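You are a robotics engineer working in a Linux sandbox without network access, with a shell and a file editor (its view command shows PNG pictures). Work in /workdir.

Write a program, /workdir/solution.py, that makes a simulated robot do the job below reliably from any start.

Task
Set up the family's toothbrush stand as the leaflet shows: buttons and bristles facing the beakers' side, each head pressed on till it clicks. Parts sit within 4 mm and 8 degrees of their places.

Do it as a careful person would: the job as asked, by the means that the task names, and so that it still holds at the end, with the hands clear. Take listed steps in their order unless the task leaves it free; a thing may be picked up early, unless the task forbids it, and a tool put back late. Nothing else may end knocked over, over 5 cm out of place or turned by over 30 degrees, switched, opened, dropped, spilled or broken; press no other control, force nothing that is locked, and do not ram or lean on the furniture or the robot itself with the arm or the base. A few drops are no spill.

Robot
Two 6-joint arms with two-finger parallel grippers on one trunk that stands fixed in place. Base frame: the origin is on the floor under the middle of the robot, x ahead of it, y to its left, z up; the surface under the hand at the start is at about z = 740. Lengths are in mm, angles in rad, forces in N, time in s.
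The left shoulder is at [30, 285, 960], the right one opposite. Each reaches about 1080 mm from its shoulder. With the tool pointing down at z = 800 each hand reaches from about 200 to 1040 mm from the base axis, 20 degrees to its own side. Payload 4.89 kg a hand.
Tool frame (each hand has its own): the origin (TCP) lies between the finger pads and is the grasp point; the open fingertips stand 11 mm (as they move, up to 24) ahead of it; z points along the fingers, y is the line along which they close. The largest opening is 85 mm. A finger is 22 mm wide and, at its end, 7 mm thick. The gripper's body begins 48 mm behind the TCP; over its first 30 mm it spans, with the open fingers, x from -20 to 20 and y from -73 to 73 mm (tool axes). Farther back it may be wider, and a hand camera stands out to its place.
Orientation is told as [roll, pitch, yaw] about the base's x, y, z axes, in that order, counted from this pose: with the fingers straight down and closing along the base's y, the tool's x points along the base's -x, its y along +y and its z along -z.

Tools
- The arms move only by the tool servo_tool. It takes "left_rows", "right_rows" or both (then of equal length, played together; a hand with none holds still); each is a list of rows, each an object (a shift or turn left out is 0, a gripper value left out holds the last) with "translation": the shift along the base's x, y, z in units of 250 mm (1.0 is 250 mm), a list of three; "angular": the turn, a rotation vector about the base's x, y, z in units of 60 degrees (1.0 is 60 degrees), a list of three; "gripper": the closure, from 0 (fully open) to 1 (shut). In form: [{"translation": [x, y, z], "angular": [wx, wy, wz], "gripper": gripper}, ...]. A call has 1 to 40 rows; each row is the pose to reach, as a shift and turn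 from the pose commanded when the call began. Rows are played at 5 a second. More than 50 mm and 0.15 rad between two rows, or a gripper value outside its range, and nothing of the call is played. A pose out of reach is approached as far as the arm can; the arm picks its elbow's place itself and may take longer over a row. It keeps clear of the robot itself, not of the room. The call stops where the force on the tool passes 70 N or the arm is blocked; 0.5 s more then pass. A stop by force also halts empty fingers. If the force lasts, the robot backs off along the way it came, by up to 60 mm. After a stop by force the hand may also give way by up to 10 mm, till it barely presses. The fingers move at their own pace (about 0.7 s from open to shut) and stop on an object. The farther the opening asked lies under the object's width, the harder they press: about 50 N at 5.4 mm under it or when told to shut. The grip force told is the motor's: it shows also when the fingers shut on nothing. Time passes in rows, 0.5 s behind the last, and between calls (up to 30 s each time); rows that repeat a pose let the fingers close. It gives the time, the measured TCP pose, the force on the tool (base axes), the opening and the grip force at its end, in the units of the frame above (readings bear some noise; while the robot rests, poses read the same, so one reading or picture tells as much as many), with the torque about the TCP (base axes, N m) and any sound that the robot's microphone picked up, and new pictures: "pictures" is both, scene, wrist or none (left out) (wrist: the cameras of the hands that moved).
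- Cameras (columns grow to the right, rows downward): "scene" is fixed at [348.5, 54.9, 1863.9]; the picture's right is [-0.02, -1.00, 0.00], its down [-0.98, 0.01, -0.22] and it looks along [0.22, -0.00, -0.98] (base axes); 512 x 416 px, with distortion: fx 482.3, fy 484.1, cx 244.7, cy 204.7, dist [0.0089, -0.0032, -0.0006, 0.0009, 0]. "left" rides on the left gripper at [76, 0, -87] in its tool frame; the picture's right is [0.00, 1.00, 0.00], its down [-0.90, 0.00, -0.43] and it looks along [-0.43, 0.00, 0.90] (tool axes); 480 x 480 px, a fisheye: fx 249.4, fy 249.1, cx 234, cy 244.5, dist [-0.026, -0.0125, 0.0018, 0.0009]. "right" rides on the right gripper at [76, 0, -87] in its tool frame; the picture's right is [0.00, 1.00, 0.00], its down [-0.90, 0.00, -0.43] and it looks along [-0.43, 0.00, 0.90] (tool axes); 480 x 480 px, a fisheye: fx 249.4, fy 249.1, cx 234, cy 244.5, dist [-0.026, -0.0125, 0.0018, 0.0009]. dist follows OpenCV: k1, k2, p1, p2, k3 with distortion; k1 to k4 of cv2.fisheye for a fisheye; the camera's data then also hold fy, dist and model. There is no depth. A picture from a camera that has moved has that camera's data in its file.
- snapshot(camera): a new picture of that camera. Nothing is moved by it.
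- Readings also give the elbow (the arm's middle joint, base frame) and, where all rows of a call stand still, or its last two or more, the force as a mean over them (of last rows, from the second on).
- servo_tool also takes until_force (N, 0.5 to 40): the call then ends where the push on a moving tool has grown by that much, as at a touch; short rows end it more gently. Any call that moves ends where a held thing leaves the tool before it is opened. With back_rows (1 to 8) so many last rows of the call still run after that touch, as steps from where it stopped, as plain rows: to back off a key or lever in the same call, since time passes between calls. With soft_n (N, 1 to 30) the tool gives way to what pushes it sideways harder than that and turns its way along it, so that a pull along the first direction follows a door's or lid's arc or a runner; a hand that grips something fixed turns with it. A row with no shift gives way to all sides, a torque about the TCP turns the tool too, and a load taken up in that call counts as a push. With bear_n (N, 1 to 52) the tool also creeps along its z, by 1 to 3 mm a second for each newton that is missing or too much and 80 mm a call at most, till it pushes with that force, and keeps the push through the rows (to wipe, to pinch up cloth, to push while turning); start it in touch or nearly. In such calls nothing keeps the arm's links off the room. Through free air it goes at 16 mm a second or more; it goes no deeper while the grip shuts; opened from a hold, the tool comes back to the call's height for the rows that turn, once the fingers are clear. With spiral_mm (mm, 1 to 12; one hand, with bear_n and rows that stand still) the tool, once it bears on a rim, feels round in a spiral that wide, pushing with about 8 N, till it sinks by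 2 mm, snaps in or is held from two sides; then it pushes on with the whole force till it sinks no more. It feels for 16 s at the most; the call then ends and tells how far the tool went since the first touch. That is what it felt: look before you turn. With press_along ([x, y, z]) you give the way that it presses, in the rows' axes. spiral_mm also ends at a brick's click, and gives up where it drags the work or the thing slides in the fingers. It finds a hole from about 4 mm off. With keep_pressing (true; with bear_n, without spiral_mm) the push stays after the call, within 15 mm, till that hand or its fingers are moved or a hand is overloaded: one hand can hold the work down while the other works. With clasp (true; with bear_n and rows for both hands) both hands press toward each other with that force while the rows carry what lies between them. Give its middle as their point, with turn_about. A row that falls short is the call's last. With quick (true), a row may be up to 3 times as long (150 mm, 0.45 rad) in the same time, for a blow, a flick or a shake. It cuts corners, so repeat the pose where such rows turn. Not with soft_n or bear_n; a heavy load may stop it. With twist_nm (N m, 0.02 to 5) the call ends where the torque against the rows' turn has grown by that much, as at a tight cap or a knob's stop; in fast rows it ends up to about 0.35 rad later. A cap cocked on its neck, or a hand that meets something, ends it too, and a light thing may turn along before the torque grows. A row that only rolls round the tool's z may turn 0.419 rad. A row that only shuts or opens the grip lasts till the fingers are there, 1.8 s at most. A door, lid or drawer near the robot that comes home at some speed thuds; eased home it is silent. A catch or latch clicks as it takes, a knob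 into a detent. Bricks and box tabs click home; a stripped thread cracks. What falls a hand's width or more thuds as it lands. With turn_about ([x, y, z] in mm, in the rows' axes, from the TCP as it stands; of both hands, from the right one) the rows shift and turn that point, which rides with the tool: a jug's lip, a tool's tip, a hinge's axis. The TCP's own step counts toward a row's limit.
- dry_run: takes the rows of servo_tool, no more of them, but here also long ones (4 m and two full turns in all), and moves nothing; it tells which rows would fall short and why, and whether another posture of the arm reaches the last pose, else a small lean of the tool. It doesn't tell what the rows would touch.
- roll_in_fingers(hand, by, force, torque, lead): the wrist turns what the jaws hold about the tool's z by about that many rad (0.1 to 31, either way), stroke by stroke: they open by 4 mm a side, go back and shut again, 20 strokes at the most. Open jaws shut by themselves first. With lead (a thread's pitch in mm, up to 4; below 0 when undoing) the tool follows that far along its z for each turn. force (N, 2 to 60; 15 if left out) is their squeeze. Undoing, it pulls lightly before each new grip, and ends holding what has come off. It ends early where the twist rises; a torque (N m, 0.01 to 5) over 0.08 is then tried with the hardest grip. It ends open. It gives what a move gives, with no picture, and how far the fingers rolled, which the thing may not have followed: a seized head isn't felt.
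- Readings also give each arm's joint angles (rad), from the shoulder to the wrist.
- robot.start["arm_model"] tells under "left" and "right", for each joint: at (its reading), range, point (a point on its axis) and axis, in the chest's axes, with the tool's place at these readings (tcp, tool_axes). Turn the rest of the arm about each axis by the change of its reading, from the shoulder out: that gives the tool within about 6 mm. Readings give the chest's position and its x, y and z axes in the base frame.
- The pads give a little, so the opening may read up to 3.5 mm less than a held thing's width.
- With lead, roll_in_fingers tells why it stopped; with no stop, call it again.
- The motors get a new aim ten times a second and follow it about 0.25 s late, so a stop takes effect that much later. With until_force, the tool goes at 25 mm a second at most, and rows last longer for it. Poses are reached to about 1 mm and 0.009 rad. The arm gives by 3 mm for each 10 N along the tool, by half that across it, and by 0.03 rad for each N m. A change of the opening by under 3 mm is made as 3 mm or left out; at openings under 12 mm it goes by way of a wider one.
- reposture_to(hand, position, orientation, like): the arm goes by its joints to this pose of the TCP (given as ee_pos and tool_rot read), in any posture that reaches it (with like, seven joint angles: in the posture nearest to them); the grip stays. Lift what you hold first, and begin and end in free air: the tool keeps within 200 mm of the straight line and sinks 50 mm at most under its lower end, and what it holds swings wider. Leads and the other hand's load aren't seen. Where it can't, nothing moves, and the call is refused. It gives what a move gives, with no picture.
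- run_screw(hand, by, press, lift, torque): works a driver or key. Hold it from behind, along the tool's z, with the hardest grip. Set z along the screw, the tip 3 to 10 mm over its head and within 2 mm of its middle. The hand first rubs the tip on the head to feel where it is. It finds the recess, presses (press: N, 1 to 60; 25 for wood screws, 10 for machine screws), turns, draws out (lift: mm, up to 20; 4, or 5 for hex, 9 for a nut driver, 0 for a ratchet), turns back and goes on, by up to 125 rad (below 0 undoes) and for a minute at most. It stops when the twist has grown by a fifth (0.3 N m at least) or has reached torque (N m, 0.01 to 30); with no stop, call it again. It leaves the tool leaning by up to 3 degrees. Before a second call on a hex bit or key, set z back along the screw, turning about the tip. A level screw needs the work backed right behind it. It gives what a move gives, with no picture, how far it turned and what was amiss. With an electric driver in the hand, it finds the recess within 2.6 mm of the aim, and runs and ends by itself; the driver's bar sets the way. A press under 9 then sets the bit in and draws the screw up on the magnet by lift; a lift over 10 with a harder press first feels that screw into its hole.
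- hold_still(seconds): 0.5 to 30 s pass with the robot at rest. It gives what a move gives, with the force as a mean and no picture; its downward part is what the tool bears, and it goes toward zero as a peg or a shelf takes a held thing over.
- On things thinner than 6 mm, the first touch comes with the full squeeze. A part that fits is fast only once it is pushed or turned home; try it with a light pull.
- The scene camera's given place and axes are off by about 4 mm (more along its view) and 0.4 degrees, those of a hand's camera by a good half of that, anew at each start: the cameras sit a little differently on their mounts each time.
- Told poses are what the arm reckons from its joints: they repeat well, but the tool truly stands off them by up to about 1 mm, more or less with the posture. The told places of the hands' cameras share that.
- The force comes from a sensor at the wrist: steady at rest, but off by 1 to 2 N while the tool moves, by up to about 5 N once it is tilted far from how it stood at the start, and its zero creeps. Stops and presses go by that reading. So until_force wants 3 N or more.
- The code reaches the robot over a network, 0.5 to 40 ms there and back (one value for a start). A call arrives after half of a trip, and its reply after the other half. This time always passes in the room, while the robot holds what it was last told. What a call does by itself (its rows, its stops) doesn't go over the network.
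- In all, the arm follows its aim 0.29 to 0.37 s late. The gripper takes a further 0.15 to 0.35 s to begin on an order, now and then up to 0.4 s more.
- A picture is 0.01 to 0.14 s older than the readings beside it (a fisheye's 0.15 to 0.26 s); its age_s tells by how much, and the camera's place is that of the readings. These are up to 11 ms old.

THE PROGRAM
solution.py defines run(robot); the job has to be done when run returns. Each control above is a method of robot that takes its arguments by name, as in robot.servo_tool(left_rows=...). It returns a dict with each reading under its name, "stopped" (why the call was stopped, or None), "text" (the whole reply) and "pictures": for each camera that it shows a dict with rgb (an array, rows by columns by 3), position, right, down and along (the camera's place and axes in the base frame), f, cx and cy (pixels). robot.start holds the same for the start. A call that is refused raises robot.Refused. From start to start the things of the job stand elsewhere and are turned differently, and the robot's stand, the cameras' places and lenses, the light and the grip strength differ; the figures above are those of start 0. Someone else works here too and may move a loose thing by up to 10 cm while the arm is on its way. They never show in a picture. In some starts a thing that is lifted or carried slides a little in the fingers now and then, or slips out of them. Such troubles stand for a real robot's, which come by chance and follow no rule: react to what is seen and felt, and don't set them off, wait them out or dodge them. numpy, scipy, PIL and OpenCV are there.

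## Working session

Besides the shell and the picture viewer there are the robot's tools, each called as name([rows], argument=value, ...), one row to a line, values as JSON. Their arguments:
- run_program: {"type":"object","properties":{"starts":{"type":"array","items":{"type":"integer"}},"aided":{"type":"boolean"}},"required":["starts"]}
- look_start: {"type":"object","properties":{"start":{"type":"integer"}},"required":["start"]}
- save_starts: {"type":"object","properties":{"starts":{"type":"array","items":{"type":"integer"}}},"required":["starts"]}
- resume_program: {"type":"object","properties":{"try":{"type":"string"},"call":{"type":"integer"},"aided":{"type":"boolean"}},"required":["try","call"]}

Start 0 reads:
t: 0.0
left_ee_pos: [615.0, 159.5, 1001.3]
left_tool_rot: [0.0, -0.002, -0.002]
left_contact_force: [0.0, 0.0, 0.0]
left_torque: [0.0, 0.0, 0.0]
left_finger_gap: 85.1
left_grip_force: 0.1
left_joint angles: [0.218, 0.3, 0.0, 1.588, 1.89, 1.571, 0.218]
left_elbow: [180.9, 386.2, 1365.9]
right_ee_pos: [664.3, -307.5, 1076.7]
right_tool_rot: [-0.002, 0.0, 0.0]
right_contact_force: [0.0, 0.0, 0.0]
right_torque: [0.0, 0.0, 0.0]
right_finger_gap: 85.1
right_grip_force: 0.1
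right_joint angles: [-0.035, 0.265, 0.0, 1.436, 1.702, 1.573, -0.035]
right_elbow: [171.9, -416.9, 1370.0]
chest position: [-0.1, -0.0, 959.8]
chest axes: [[1.0, -0.0002, 0.0], [0.0002, 1.0, 0.0], [0.0, 0.0, 1.0]]
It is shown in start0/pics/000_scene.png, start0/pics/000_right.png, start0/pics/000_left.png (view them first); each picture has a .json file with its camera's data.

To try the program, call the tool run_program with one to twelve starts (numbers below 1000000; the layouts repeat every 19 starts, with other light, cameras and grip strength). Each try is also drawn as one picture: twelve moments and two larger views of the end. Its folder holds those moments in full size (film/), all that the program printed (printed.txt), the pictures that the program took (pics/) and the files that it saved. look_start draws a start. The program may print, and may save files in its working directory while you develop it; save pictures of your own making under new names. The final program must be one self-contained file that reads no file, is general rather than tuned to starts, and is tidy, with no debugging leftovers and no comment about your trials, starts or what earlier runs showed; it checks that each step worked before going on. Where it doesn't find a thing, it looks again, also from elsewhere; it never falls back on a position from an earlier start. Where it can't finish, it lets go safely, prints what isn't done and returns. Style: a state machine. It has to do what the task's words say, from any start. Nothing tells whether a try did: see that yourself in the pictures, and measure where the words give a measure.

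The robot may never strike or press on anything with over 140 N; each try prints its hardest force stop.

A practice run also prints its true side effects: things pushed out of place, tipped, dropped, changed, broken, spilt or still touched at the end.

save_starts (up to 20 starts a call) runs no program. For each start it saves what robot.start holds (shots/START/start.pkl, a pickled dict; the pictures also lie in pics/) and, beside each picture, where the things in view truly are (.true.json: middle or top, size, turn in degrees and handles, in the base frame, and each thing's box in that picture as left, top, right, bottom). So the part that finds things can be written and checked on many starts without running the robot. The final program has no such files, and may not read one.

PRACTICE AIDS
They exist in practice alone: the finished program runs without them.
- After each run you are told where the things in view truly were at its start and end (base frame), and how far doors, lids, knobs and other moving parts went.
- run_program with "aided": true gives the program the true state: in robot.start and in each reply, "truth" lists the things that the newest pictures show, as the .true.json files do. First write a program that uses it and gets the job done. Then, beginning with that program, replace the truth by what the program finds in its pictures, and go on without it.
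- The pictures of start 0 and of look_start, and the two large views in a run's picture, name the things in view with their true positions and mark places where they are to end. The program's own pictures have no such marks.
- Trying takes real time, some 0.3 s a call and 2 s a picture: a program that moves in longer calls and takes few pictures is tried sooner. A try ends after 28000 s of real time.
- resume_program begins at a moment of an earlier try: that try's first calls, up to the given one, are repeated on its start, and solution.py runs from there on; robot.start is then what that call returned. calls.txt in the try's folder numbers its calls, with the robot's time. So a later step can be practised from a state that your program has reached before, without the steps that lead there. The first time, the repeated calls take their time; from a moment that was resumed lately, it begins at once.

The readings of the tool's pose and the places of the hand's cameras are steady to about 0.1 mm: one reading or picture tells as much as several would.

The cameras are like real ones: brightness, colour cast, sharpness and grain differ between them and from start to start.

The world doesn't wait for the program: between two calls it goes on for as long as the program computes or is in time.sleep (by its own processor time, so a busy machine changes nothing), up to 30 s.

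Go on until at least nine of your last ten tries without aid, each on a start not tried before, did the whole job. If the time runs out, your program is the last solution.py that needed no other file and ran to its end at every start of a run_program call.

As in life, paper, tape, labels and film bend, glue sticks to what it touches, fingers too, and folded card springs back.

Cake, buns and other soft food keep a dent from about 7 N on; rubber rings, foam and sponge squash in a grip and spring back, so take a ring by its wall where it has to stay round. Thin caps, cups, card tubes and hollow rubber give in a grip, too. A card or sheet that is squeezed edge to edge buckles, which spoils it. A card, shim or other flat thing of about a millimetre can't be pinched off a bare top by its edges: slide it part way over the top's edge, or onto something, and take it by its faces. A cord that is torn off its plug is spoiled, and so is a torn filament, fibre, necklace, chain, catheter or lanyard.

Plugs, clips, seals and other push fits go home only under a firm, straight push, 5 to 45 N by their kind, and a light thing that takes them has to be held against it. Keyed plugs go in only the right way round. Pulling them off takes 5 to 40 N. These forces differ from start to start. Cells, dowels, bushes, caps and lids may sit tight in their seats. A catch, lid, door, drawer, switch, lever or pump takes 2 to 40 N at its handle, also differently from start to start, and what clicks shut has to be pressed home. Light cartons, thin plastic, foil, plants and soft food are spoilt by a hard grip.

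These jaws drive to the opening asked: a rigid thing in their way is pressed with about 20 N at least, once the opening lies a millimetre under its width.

```bash
cd /workdir; ls -laR . | head -50; cat start0/pics/*.json; nproc; free -g
```

```text
.:
total 16
drwxr-xr-x  4 agent agent 4096 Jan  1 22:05 .
drwxr-xr-x 22 root  root  4096 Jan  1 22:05 ..
drwxr-xr-x  2 agent agent 4096 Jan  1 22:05 pics
drwxr-xr-x  3 agent agent 4096 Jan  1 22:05 start0

./pics:
total 8
drwxr-xr-x 2 agent agent 4096 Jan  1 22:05 .
drwxr-xr-x 4 agent agent 4096 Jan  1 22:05 ..

./start0:
total 12
drwxr-xr-x 3 agent agent 4096 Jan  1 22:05 .
drwxr-xr-x 4 agent agent 4096 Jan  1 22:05 ..
drwxr-xr-x 2 agent agent 4096 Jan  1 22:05 pics

./start0/pics:
total 968
drwxr-xr-x 2 agent agent   4096 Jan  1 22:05 .
drwxr-xr-x 3 agent agent   4096 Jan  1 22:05 ..
-rw-r--r-- 1 agent agent    269 Jan  1  1970 000_left.json
-rw-r--r-- 1 agent agent 303026 Jan  1  1970 000_left.png
-rw-r--r-- 1 agent agent    272 Jan  1  1970 000_right.json
-rw-r--r-- 1 agent agent 358154 Jan  1  1970 000_right.png
-rw-r--r-- 1 agent agent    275 Jan  1  1970 000_scene.json
-rw-r--r-- 1 agent agent 303980 Jan  1  1970 000_scene.png
{"position": [538.8, 159.6, 1088.4], "right": [0.0015, 1.0, 0.0008], "down": [0.9021, -0.0017, 0.4314], "along": [0.4314, 0.0001, -0.9021], "f": 249.4, "cx": 234.0, "cy": 244.5, "fy": 249.1, "dist": [-0.026, -0.0125, 0.0018, 0.0009], "model": "fisheye", "age_s": 0.167}{"position": [588.1, -307.2, 1164.1], "right": [0.0012, 1.0, -0.0006], "down": [0.9026, -0.0008, 0.4306], "along": [0.4306, -0.0011, -0.9026], "f": 249.4, "cx": 234.0, "cy": 244.5, "fy": 249.1, "dist": [-0.026, -0.0125, 0.0018, 0.0009], "model": "fisheye", "age_s": 0.232}{"position": [348.5, 54.9, 1863.9], "right": [-0.0151, -0.9999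, 0.0], "down": [-0.9757, 0.0148, -0.2186], "along": [0.2185, -0.0033, -0.9758], "f": 482.3, "cx": 244.7, "cy": 204.7, "fy": 484.1, "dist": [0.0089, -0.0032, -0.0006, 0.0009, 0], "model": "radial", "age_s": 0.039}2
               total        used        free      shared  buff/cache   available
Mem:               3           0           3           0           0           3
Swap:              0           0           0
```

View /workdir/start0/pics/000_scene.png

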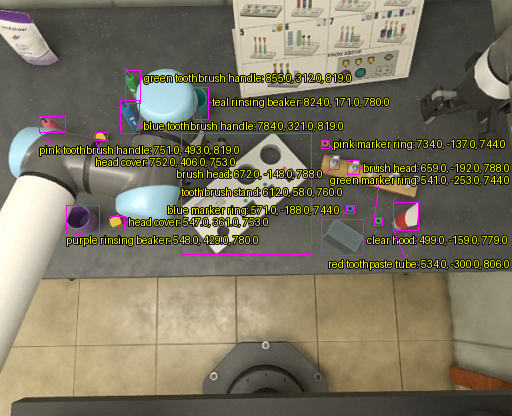

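View /workdir/start0/pics/000_left.png

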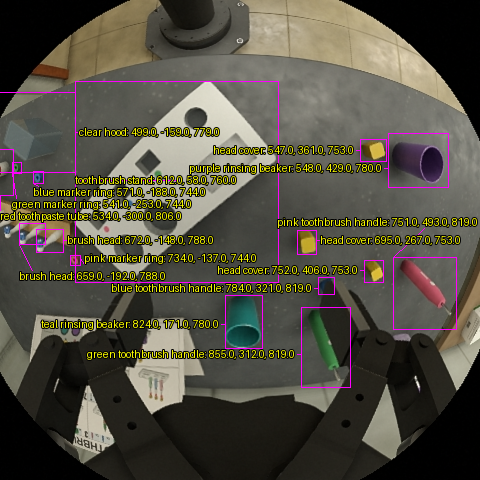

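View /workdir/start0/pics/000_right.png

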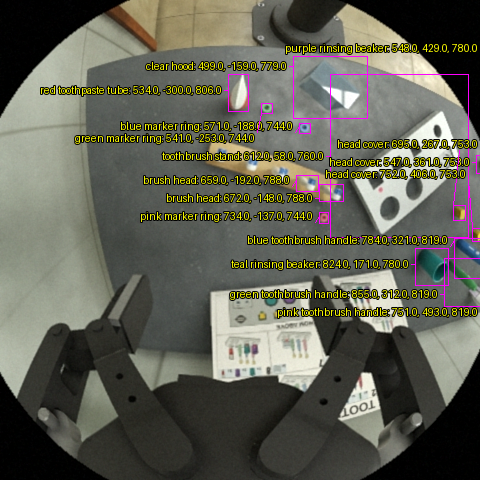

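save_starts(starts=[0,1,2,3,4,5,6,7,8,9,10,11,12,13,14,15,16,17,18])

```text
shots/0: start.pkl, pics/000_scene.true.json, pics/000_right.true.json, pics/000_left.true.json
shots/1: start.pkl, pics/000_scene.true.json, pics/000_right.true.json, pics/000_left.true.json
shots/2: start.pkl, pics/000_scene.true.json, pics/000_right.true.json, pics/000_left.true.json
shots/3: start.pkl, pics/000_scene.true.json, pics/000_right.true.json, pics/000_left.true.json
shots/4: start.pkl, pics/000_scene.true.json, pics/000_right.true.json, pics/000_left.true.json
shots/5: start.pkl, pics/000_scene.true.json, pics/000_right.true.json, pics/000_left.true.json
shots/6: start.pkl, pics/000_scene.true.json, pics/000_right.true.json, pics/000_left.true.json
shots/7: start.pkl, pics/000_scene.true.json, pics/000_right.true.json, pics/000_left.true.json
shots/8: start.pkl, pics/000_scene.true.json, pics/000_right.true.json, pics/000_left.true.json
shots/9: start.pkl, pics/000_scene.true.json, pics/000_right.true.json, pics/000_left.true.json
shots/10: start.pkl, pics/000_scene.true.json, pics/000_right.true.json, pics/000_left.true.json
shots/11: start.pkl, pics/000_scene.true.json, pics/000_right.true.json, pics/000_left.true.json
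shots/12: start.pkl, pics/000_scene.true.json, pics/000_right.true.json, pics/000_left.true.json
shots/13: start.pkl, pics/000_scene.true.json, pics/000_right.true.json, pics/000_left.true.json
shots/14: start.pkl, pics/000_scene.true.json, pics/000_right.true.json, pics/000_left.true.json
shots/15: start.pkl, pics/000_scene.true.json, pics/000_right.true.json, pics/000_left.true.json
shots/16: start.pkl, pics/000_scene.true.json, pics/000_right.true.json, pics/000_left.true.json
shots/17: start.pkl, pics/000_scene.true.json, pics/000_right.true.json, pics/000_left.true.json
shots/18: start.pkl, pics/000_scene.true.json, pics/000_right.true.json, pics/000_left.true.json
```

```bash
cd /workdir; ls -R shots/0; cat shots/0/pics/000_scene.true.json; echo; python3 -c "
import pickle
s=pickle.load(open('shots/0/start.pkl','rb'))
for k,v in s.items():
    if k=='pictures':
        for c,p in v.items(): print(c,{a:(b if a!='rgb' else b.shape) for a,b in p.items()})
    else: print(k,v)
"; python3 -V; pip list 2>/dev/null
```

```text
shots/0:
pics
start.pkl

shots/0/pics:
000_left.json
000_left.png
000_left.true.json
000_right.json
000_right.png
000_right.true.json
000_scene.json
000_scene.png
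000_scene.true.json
{"time_s": 0.0, "things": [{"name": "toothbrush stand", "centre": [612.0, 58.0, 760.0], "size": [290.0, 136.0, 41.0], "yaw": 129.0, "tilt": 0, "foot_top_z": [740.0, 781.0], "box": [181, 133, 311, 254]}, {"name": "pink toothbrush handle", "centre": [751.0, 493.0, 819.0], "size": [28.0, 24.0, 159.0], "yaw": -99.0, "tilt": 0, "foot_top_z": [740.0, 899.0], "box": [39, 116, 65, 132]}, {"name": "pink marker ring", "centre": [734.0, -137.0, 744.0], "size": [16.0, 16.0, 9.0], "yaw": 141.0, "tilt": 0, "foot_top_z": [740.0, 749.0], "box": [321, 140, 329, 148]}, {"name": "head cover", "centre": [547.0, 361.0, 753.0], "size": [21.0, 24.0, 27.0], "yaw": 25.0, "tilt": 0, "foot_top_z": [740.0, 767.0], "box": [109, 216, 124, 229]}, {"name": "blue toothbrush handle", "centre": [784.0, 321.0, 819.0], "size": [28.0, 24.0, 159.0], "yaw": -64.0, "tilt": 0, "foot_top_z": [740.0, 899.0], "box": [120, 100, 139, 133]}, {"name": "blue marker ring", "centre": [571.0, -188.0, 744.0], "size": [16.0, 16.0, 9.0], "yaw": -80.0, "tilt": 0, "foot_top_z": [740.0, 749.0], "box": [346, 205, 354, 213]}, {"name": "head cover", "centre": [695.0, 267.0, 753.0], "size": [21.0, 24.0, 27.0], "yaw": -77.0, "tilt": 0, "foot_top_z": [740.0, 767.0]}, {"name": "green toothbrush handle", "centre": [855.0, 312.0, 819.0], "size": [28.0, 24.0, 159.0], "yaw": -106.0, "tilt": 0, "foot_top_z": [740.0, 899.0], "box": [125, 70, 140, 103]}, {"name": "green marker ring", "centre": [541.0, -253.0, 744.0], "size": [16.0, 16.0, 9.0], "yaw": 99.0, "tilt": 0, "foot_top_z": [740.0, 749.0], "box": [374, 217, 382, 225]}, {"name": "head cover", "centre": [752.0, 406.0, 753.0], "size": [21.0, 24.0, 27.0], "yaw": 123.0, "tilt": 0, "foot_top_z": [740.0, 767.0], "box": [95, 132, 107, 140]}, {"name": "purple rinsing beaker",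 "centre": [548.0, 429.0, 780.0], "size": [54.0, 54.0, 80.0], "yaw": 78.0, "tilt": 0, "foot_top_z": [740.0, 820.0], "box": [66, 205, 99, 233]}, {"name": "teal rinsing beaker", "centre": [824.0, 171.0, 780.0], "size": [54.0, 54.0, 80.0], "yaw": -137.0, "tilt": 0, "foot_top_z": [740.0, 820.0], "box": [193, 87, 208, 119]}, {"name": "clear hood", "centre": [499.0, -159.0, 779.0], "size": [74.0, 40.0, 78.0], "yaw": 54.0, "tilt": 0, "foot_top_z": [740.0, 818.0], "box": [321, 219, 363, 255]}, {"name": "red toothpaste tube", "centre": [534.0, -300.0, 806.0], "size": [48.0, 32.0, 132.0], "yaw": -10.0, "tilt": 0, "foot_top_z": [740.0, 872.0], "box": [393, 202, 418, 230]}, {"name": "brush head", "centre": [672.0, -148.0, 788.0], "size": [14.0, 20.0, 69.0], "yaw": -106.0, "tilt": 0, "foot_top_z": [754.0, 823.0], "box": [329, 155, 339, 169]}, {"name": "brush head", "centre": [659.0, -192.0, 788.0], "size": [14.0, 20.0, 69.0], "yaw": -106.0, "tilt": 0, "foot_top_z": [754.0, 823.0], "box": [347, 160, 359, 174]}]}
stopped None
text t: 0.0
left_ee_pos: [615.0, 159.5, 1001.3]
left_tool_rot: [0.0, -0.002, -0.002]
left_contact_force: [0.0, 0.0, 0.0]
left_torque: [0.0, 0.0, 0.0]
left_finger_gap: 85.1
left_grip_force: 0.1
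left_joint angles: [0.218, 0.3, 0.0, 1.588, 1.89, 1.571, 0.218]
left_elbow: [180.9, 386.2, 1365.9]
right_ee_pos: [664.3, -307.5, 1076.7]
right_tool_rot: [-0.002, 0.0, 0.0]
right_contact_force: [0.0, 0.0, 0.0]
right_torque: [0.0, 0.0, 0.0]
right_finger_gap: 85.1
right_grip_force: 0.1
right_joint angles: [-0.035, 0.265, 0.0, 1.436, 1.702, 1.573, -0.035]
right_elbow: [171.9, -416.9, 1370.0]
chest position: [-0.1, -0.0, 959.8]
chest axes: [[1.0, -0.0002, 0.0], [0.0002, 1.0, 0.0], [0.0, 0.0, 1.0]]
t 0.0
left_ee_pos [615.0, 159.5, 1001.3]
left_tool_rot [0.0, -0.002, -0.002]
left_contact_force [0.0, 0.0, 0.0]
left_torque [0.0, 0.0, 0.0]
left_finger_gap 85.1
left_grip_force 0.1
left_joint angles [0.218, 0.3, 0.0, 1.588, 1.89, 1.571, 0.218]
left_elbow [180.9, 386.2, 1365.9]
right_ee_pos [664.3, -307.5, 1076.7]
right_tool_rot [-0.002, 0.0, 0.0]
right_contact_force [0.0, 0.0, 0.0]
right_torque [0.0, 0.0, 0.0]
right_finger_gap 85.1
right_grip_force 0.1
right_joint angles [-0.035, 0.265, 0.0, 1.436, 1.702, 1.573, -0.035]
right_elbow [171.9, -416.9, 1370.0]
chest position [-0.1, -0.0, 959.8]
chest axes [[1.0, -0.0002, 0.0], [0.0002, 1.0, 0.0], [0.0, 0.0, 1.0]]
scene {'position': array([ 348.5,   54.9, 1863.9]), 'right': array([-0.0151, -0.9999,  0.    ]), 'down': array([-0.9757,  0.0148, -0.2186]), 'along': array([ 0.2185, -0.0033, -0.9758]), 'f': 482.3, 'cx': 244.7, 'cy': 204.7, 'fy': 484.1, 'dist': array([ 0.0089, -0.0032, -0.0006,  0.0009,  0.    ]), 'model': 'radial', 'age_s': 0.039, 'rgb': (416, 512, 3)}
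right {'position': array([ 588.1, -307.2, 1164.1]), 'right': array([ 1.2e-03,  1.0e+00, -6.0e-04]), 'down': array([ 9.026e-01, -8.000e-04,  4.306e-01]), 'along': array([ 0.4306, -0.0011, -0.9026]), 'f': 249.4, 'cx': 234.0, 'cy': 244.5, 'fy': 249.1, 'dist': array([-0.026 , -0.0125,  0.0018,  0.0009]), 'model': 'fisheye', 'age_s': 0.232, 'rgb': (480, 480, 3)}
left {'position': array([ 538.8,  159.6, 1088.4]), 'right': array([1.5e-03, 1.0e+00, 8.0e-04]), 'down': array([ 0.9021, -0.0017,  0.4314]), 'along': array([ 4.314e-01,  1.000e-04, -9.021e-01]), 'f': 249.4, 'cx': 234.0, 'cy': 244.5, 'fy': 249.1, 'dist': array([-0.026 , -0.0125,  0.0018,  0.0009]), 'model': 'fisheye', 'age_s': 0.167, 'rgb': (480, 480, 3)}
arm_model {'left': {'at': [0.21852, 0.30037, 0.0, 1.58895, 1.89002, 1.57149, 0.21764], 'range': [[-2.96706, 2.96706], [-1.65806, 1.95477], [0.0, 0.0], [0.03491, 2.86234], [-1.15192, 4.76475], [-2.96706, 2.96706], [-3.05433, 3.05433]], 'point': [[60.0, 420.0, 0.0], [30.1, 285.3, 0.0], [30.1, 285.3, 0.0], [181.2, 385.9, 406.0], [544.7, 305.2, 283.3], [517.2, 181.2, 283.3], [614.9, 159.6, 183.3]], 'axis': [[0.0, 0.0, -1.0], [0.2167, 0.9762, 0.0], [0.0, 0.0, 0.0], [0.2167, 0.9762, 0.0], [-0.2167, -0.9762, 0.0], [0.9762, -0.2167, 0.0007], [-0.0009, -0.0005, 1.0]], 'slides': [False, False, False, False, False, False, False], 'tcp': [615.0, 159.7, 41.3], 'tool_axes': [[-1.0, 0.0008, -0.0009], [0.0008, 1.0, 0.0005], [0.0009, 0.0005, -1.0]]}, 'right': {'at': [-0.03526, 0.26529, 0.0, 1.43693, 1.70239, 1.57184, -0.03456], 'range': [[-2.96706, 2.96706], [-1.65806, 1.95477], [0.0, 0.0], [0.03491, 2.86234], [-1.15192, 4.76475], [-2.96706, 2.96706], [-3.05433, 3.05433]], 'point': [[60.0, -420.0, 0.0], [64.9, -282.1, 0.0], [64.9, -282.1, 0.0], [171.6, -416.9, 410.1], [560.0, -430.6, 358.7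], [564.5, -303.7, 358.7], [664.4, -307.3, 258.7]], 'axis': [[0.0, 0.0, 1.0], [0.0352, 0.9994, 0.0], [0.0, 0.0, 0.0], [0.0352, 0.9994, 0.0], [-0.0352, -0.9994, 0.0], [-0.9994, 0.0352, 0.0], [0.0, -0.001, -1.0]], 'slides': [False, False, False, False, False, False, False], 'tcp': [664.4, -307.4, 116.7], 'tool_axes': [[-1.0, 0.0006, 0.0], [0.0006, 1.0, -0.001], [0.0, -0.001, -1.0]]}}
Python 3.13.15
```

```bash
cd /workdir; mkdir -p v; cat > mont.py <<'E'
import sys,cv2,numpy as np
def mont(ims,cols,out,s=1):
    h=max(i.shape[0] for i in ims);w=max(i.shape[1] for i in ims)
    rows=(len(ims)+cols-1)//cols
    M=np.zeros((rows*h,cols*w,3),np.uint8)
    for k,i in enumerate(ims):
        if i.ndim==2: i=cv2.cvtColor(i,cv2.COLOR_GRAY2BGR)
        M[k//cols*h:k//cols*h+i.shape[0],k%cols*w:k%cols*w+i.shape[1]]=i
    if s!=1: M=cv2.resize(M,None,fx=s,fy=s,interpolation=cv2.INTER_CUBIC)
    cv2.imwrite(out,M)
if __name__=='__main__':
    mont([cv2.imread(f) for f in sys.argv[4:]],int(sys.argv[2]),sys.argv[1],float(sys.argv[3]))
E
python3 mont.py v/a.png 3 1.25 shots/{0,1,2,3,4,5}/pics/000_scene.png; python3 mont.py v/b.png 3 1.25 shots/{6,7,8,9,10,11}/pics/000_scene.png;python3 mont.py v/c.png 3 1.25 shots/{12,13,14,15,16,17,18}/pics/000_scene.png; python3 mont.py v/d.png 2 2 shots/0/pics/000_{left,right}.png
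```

```text
(no output)
```

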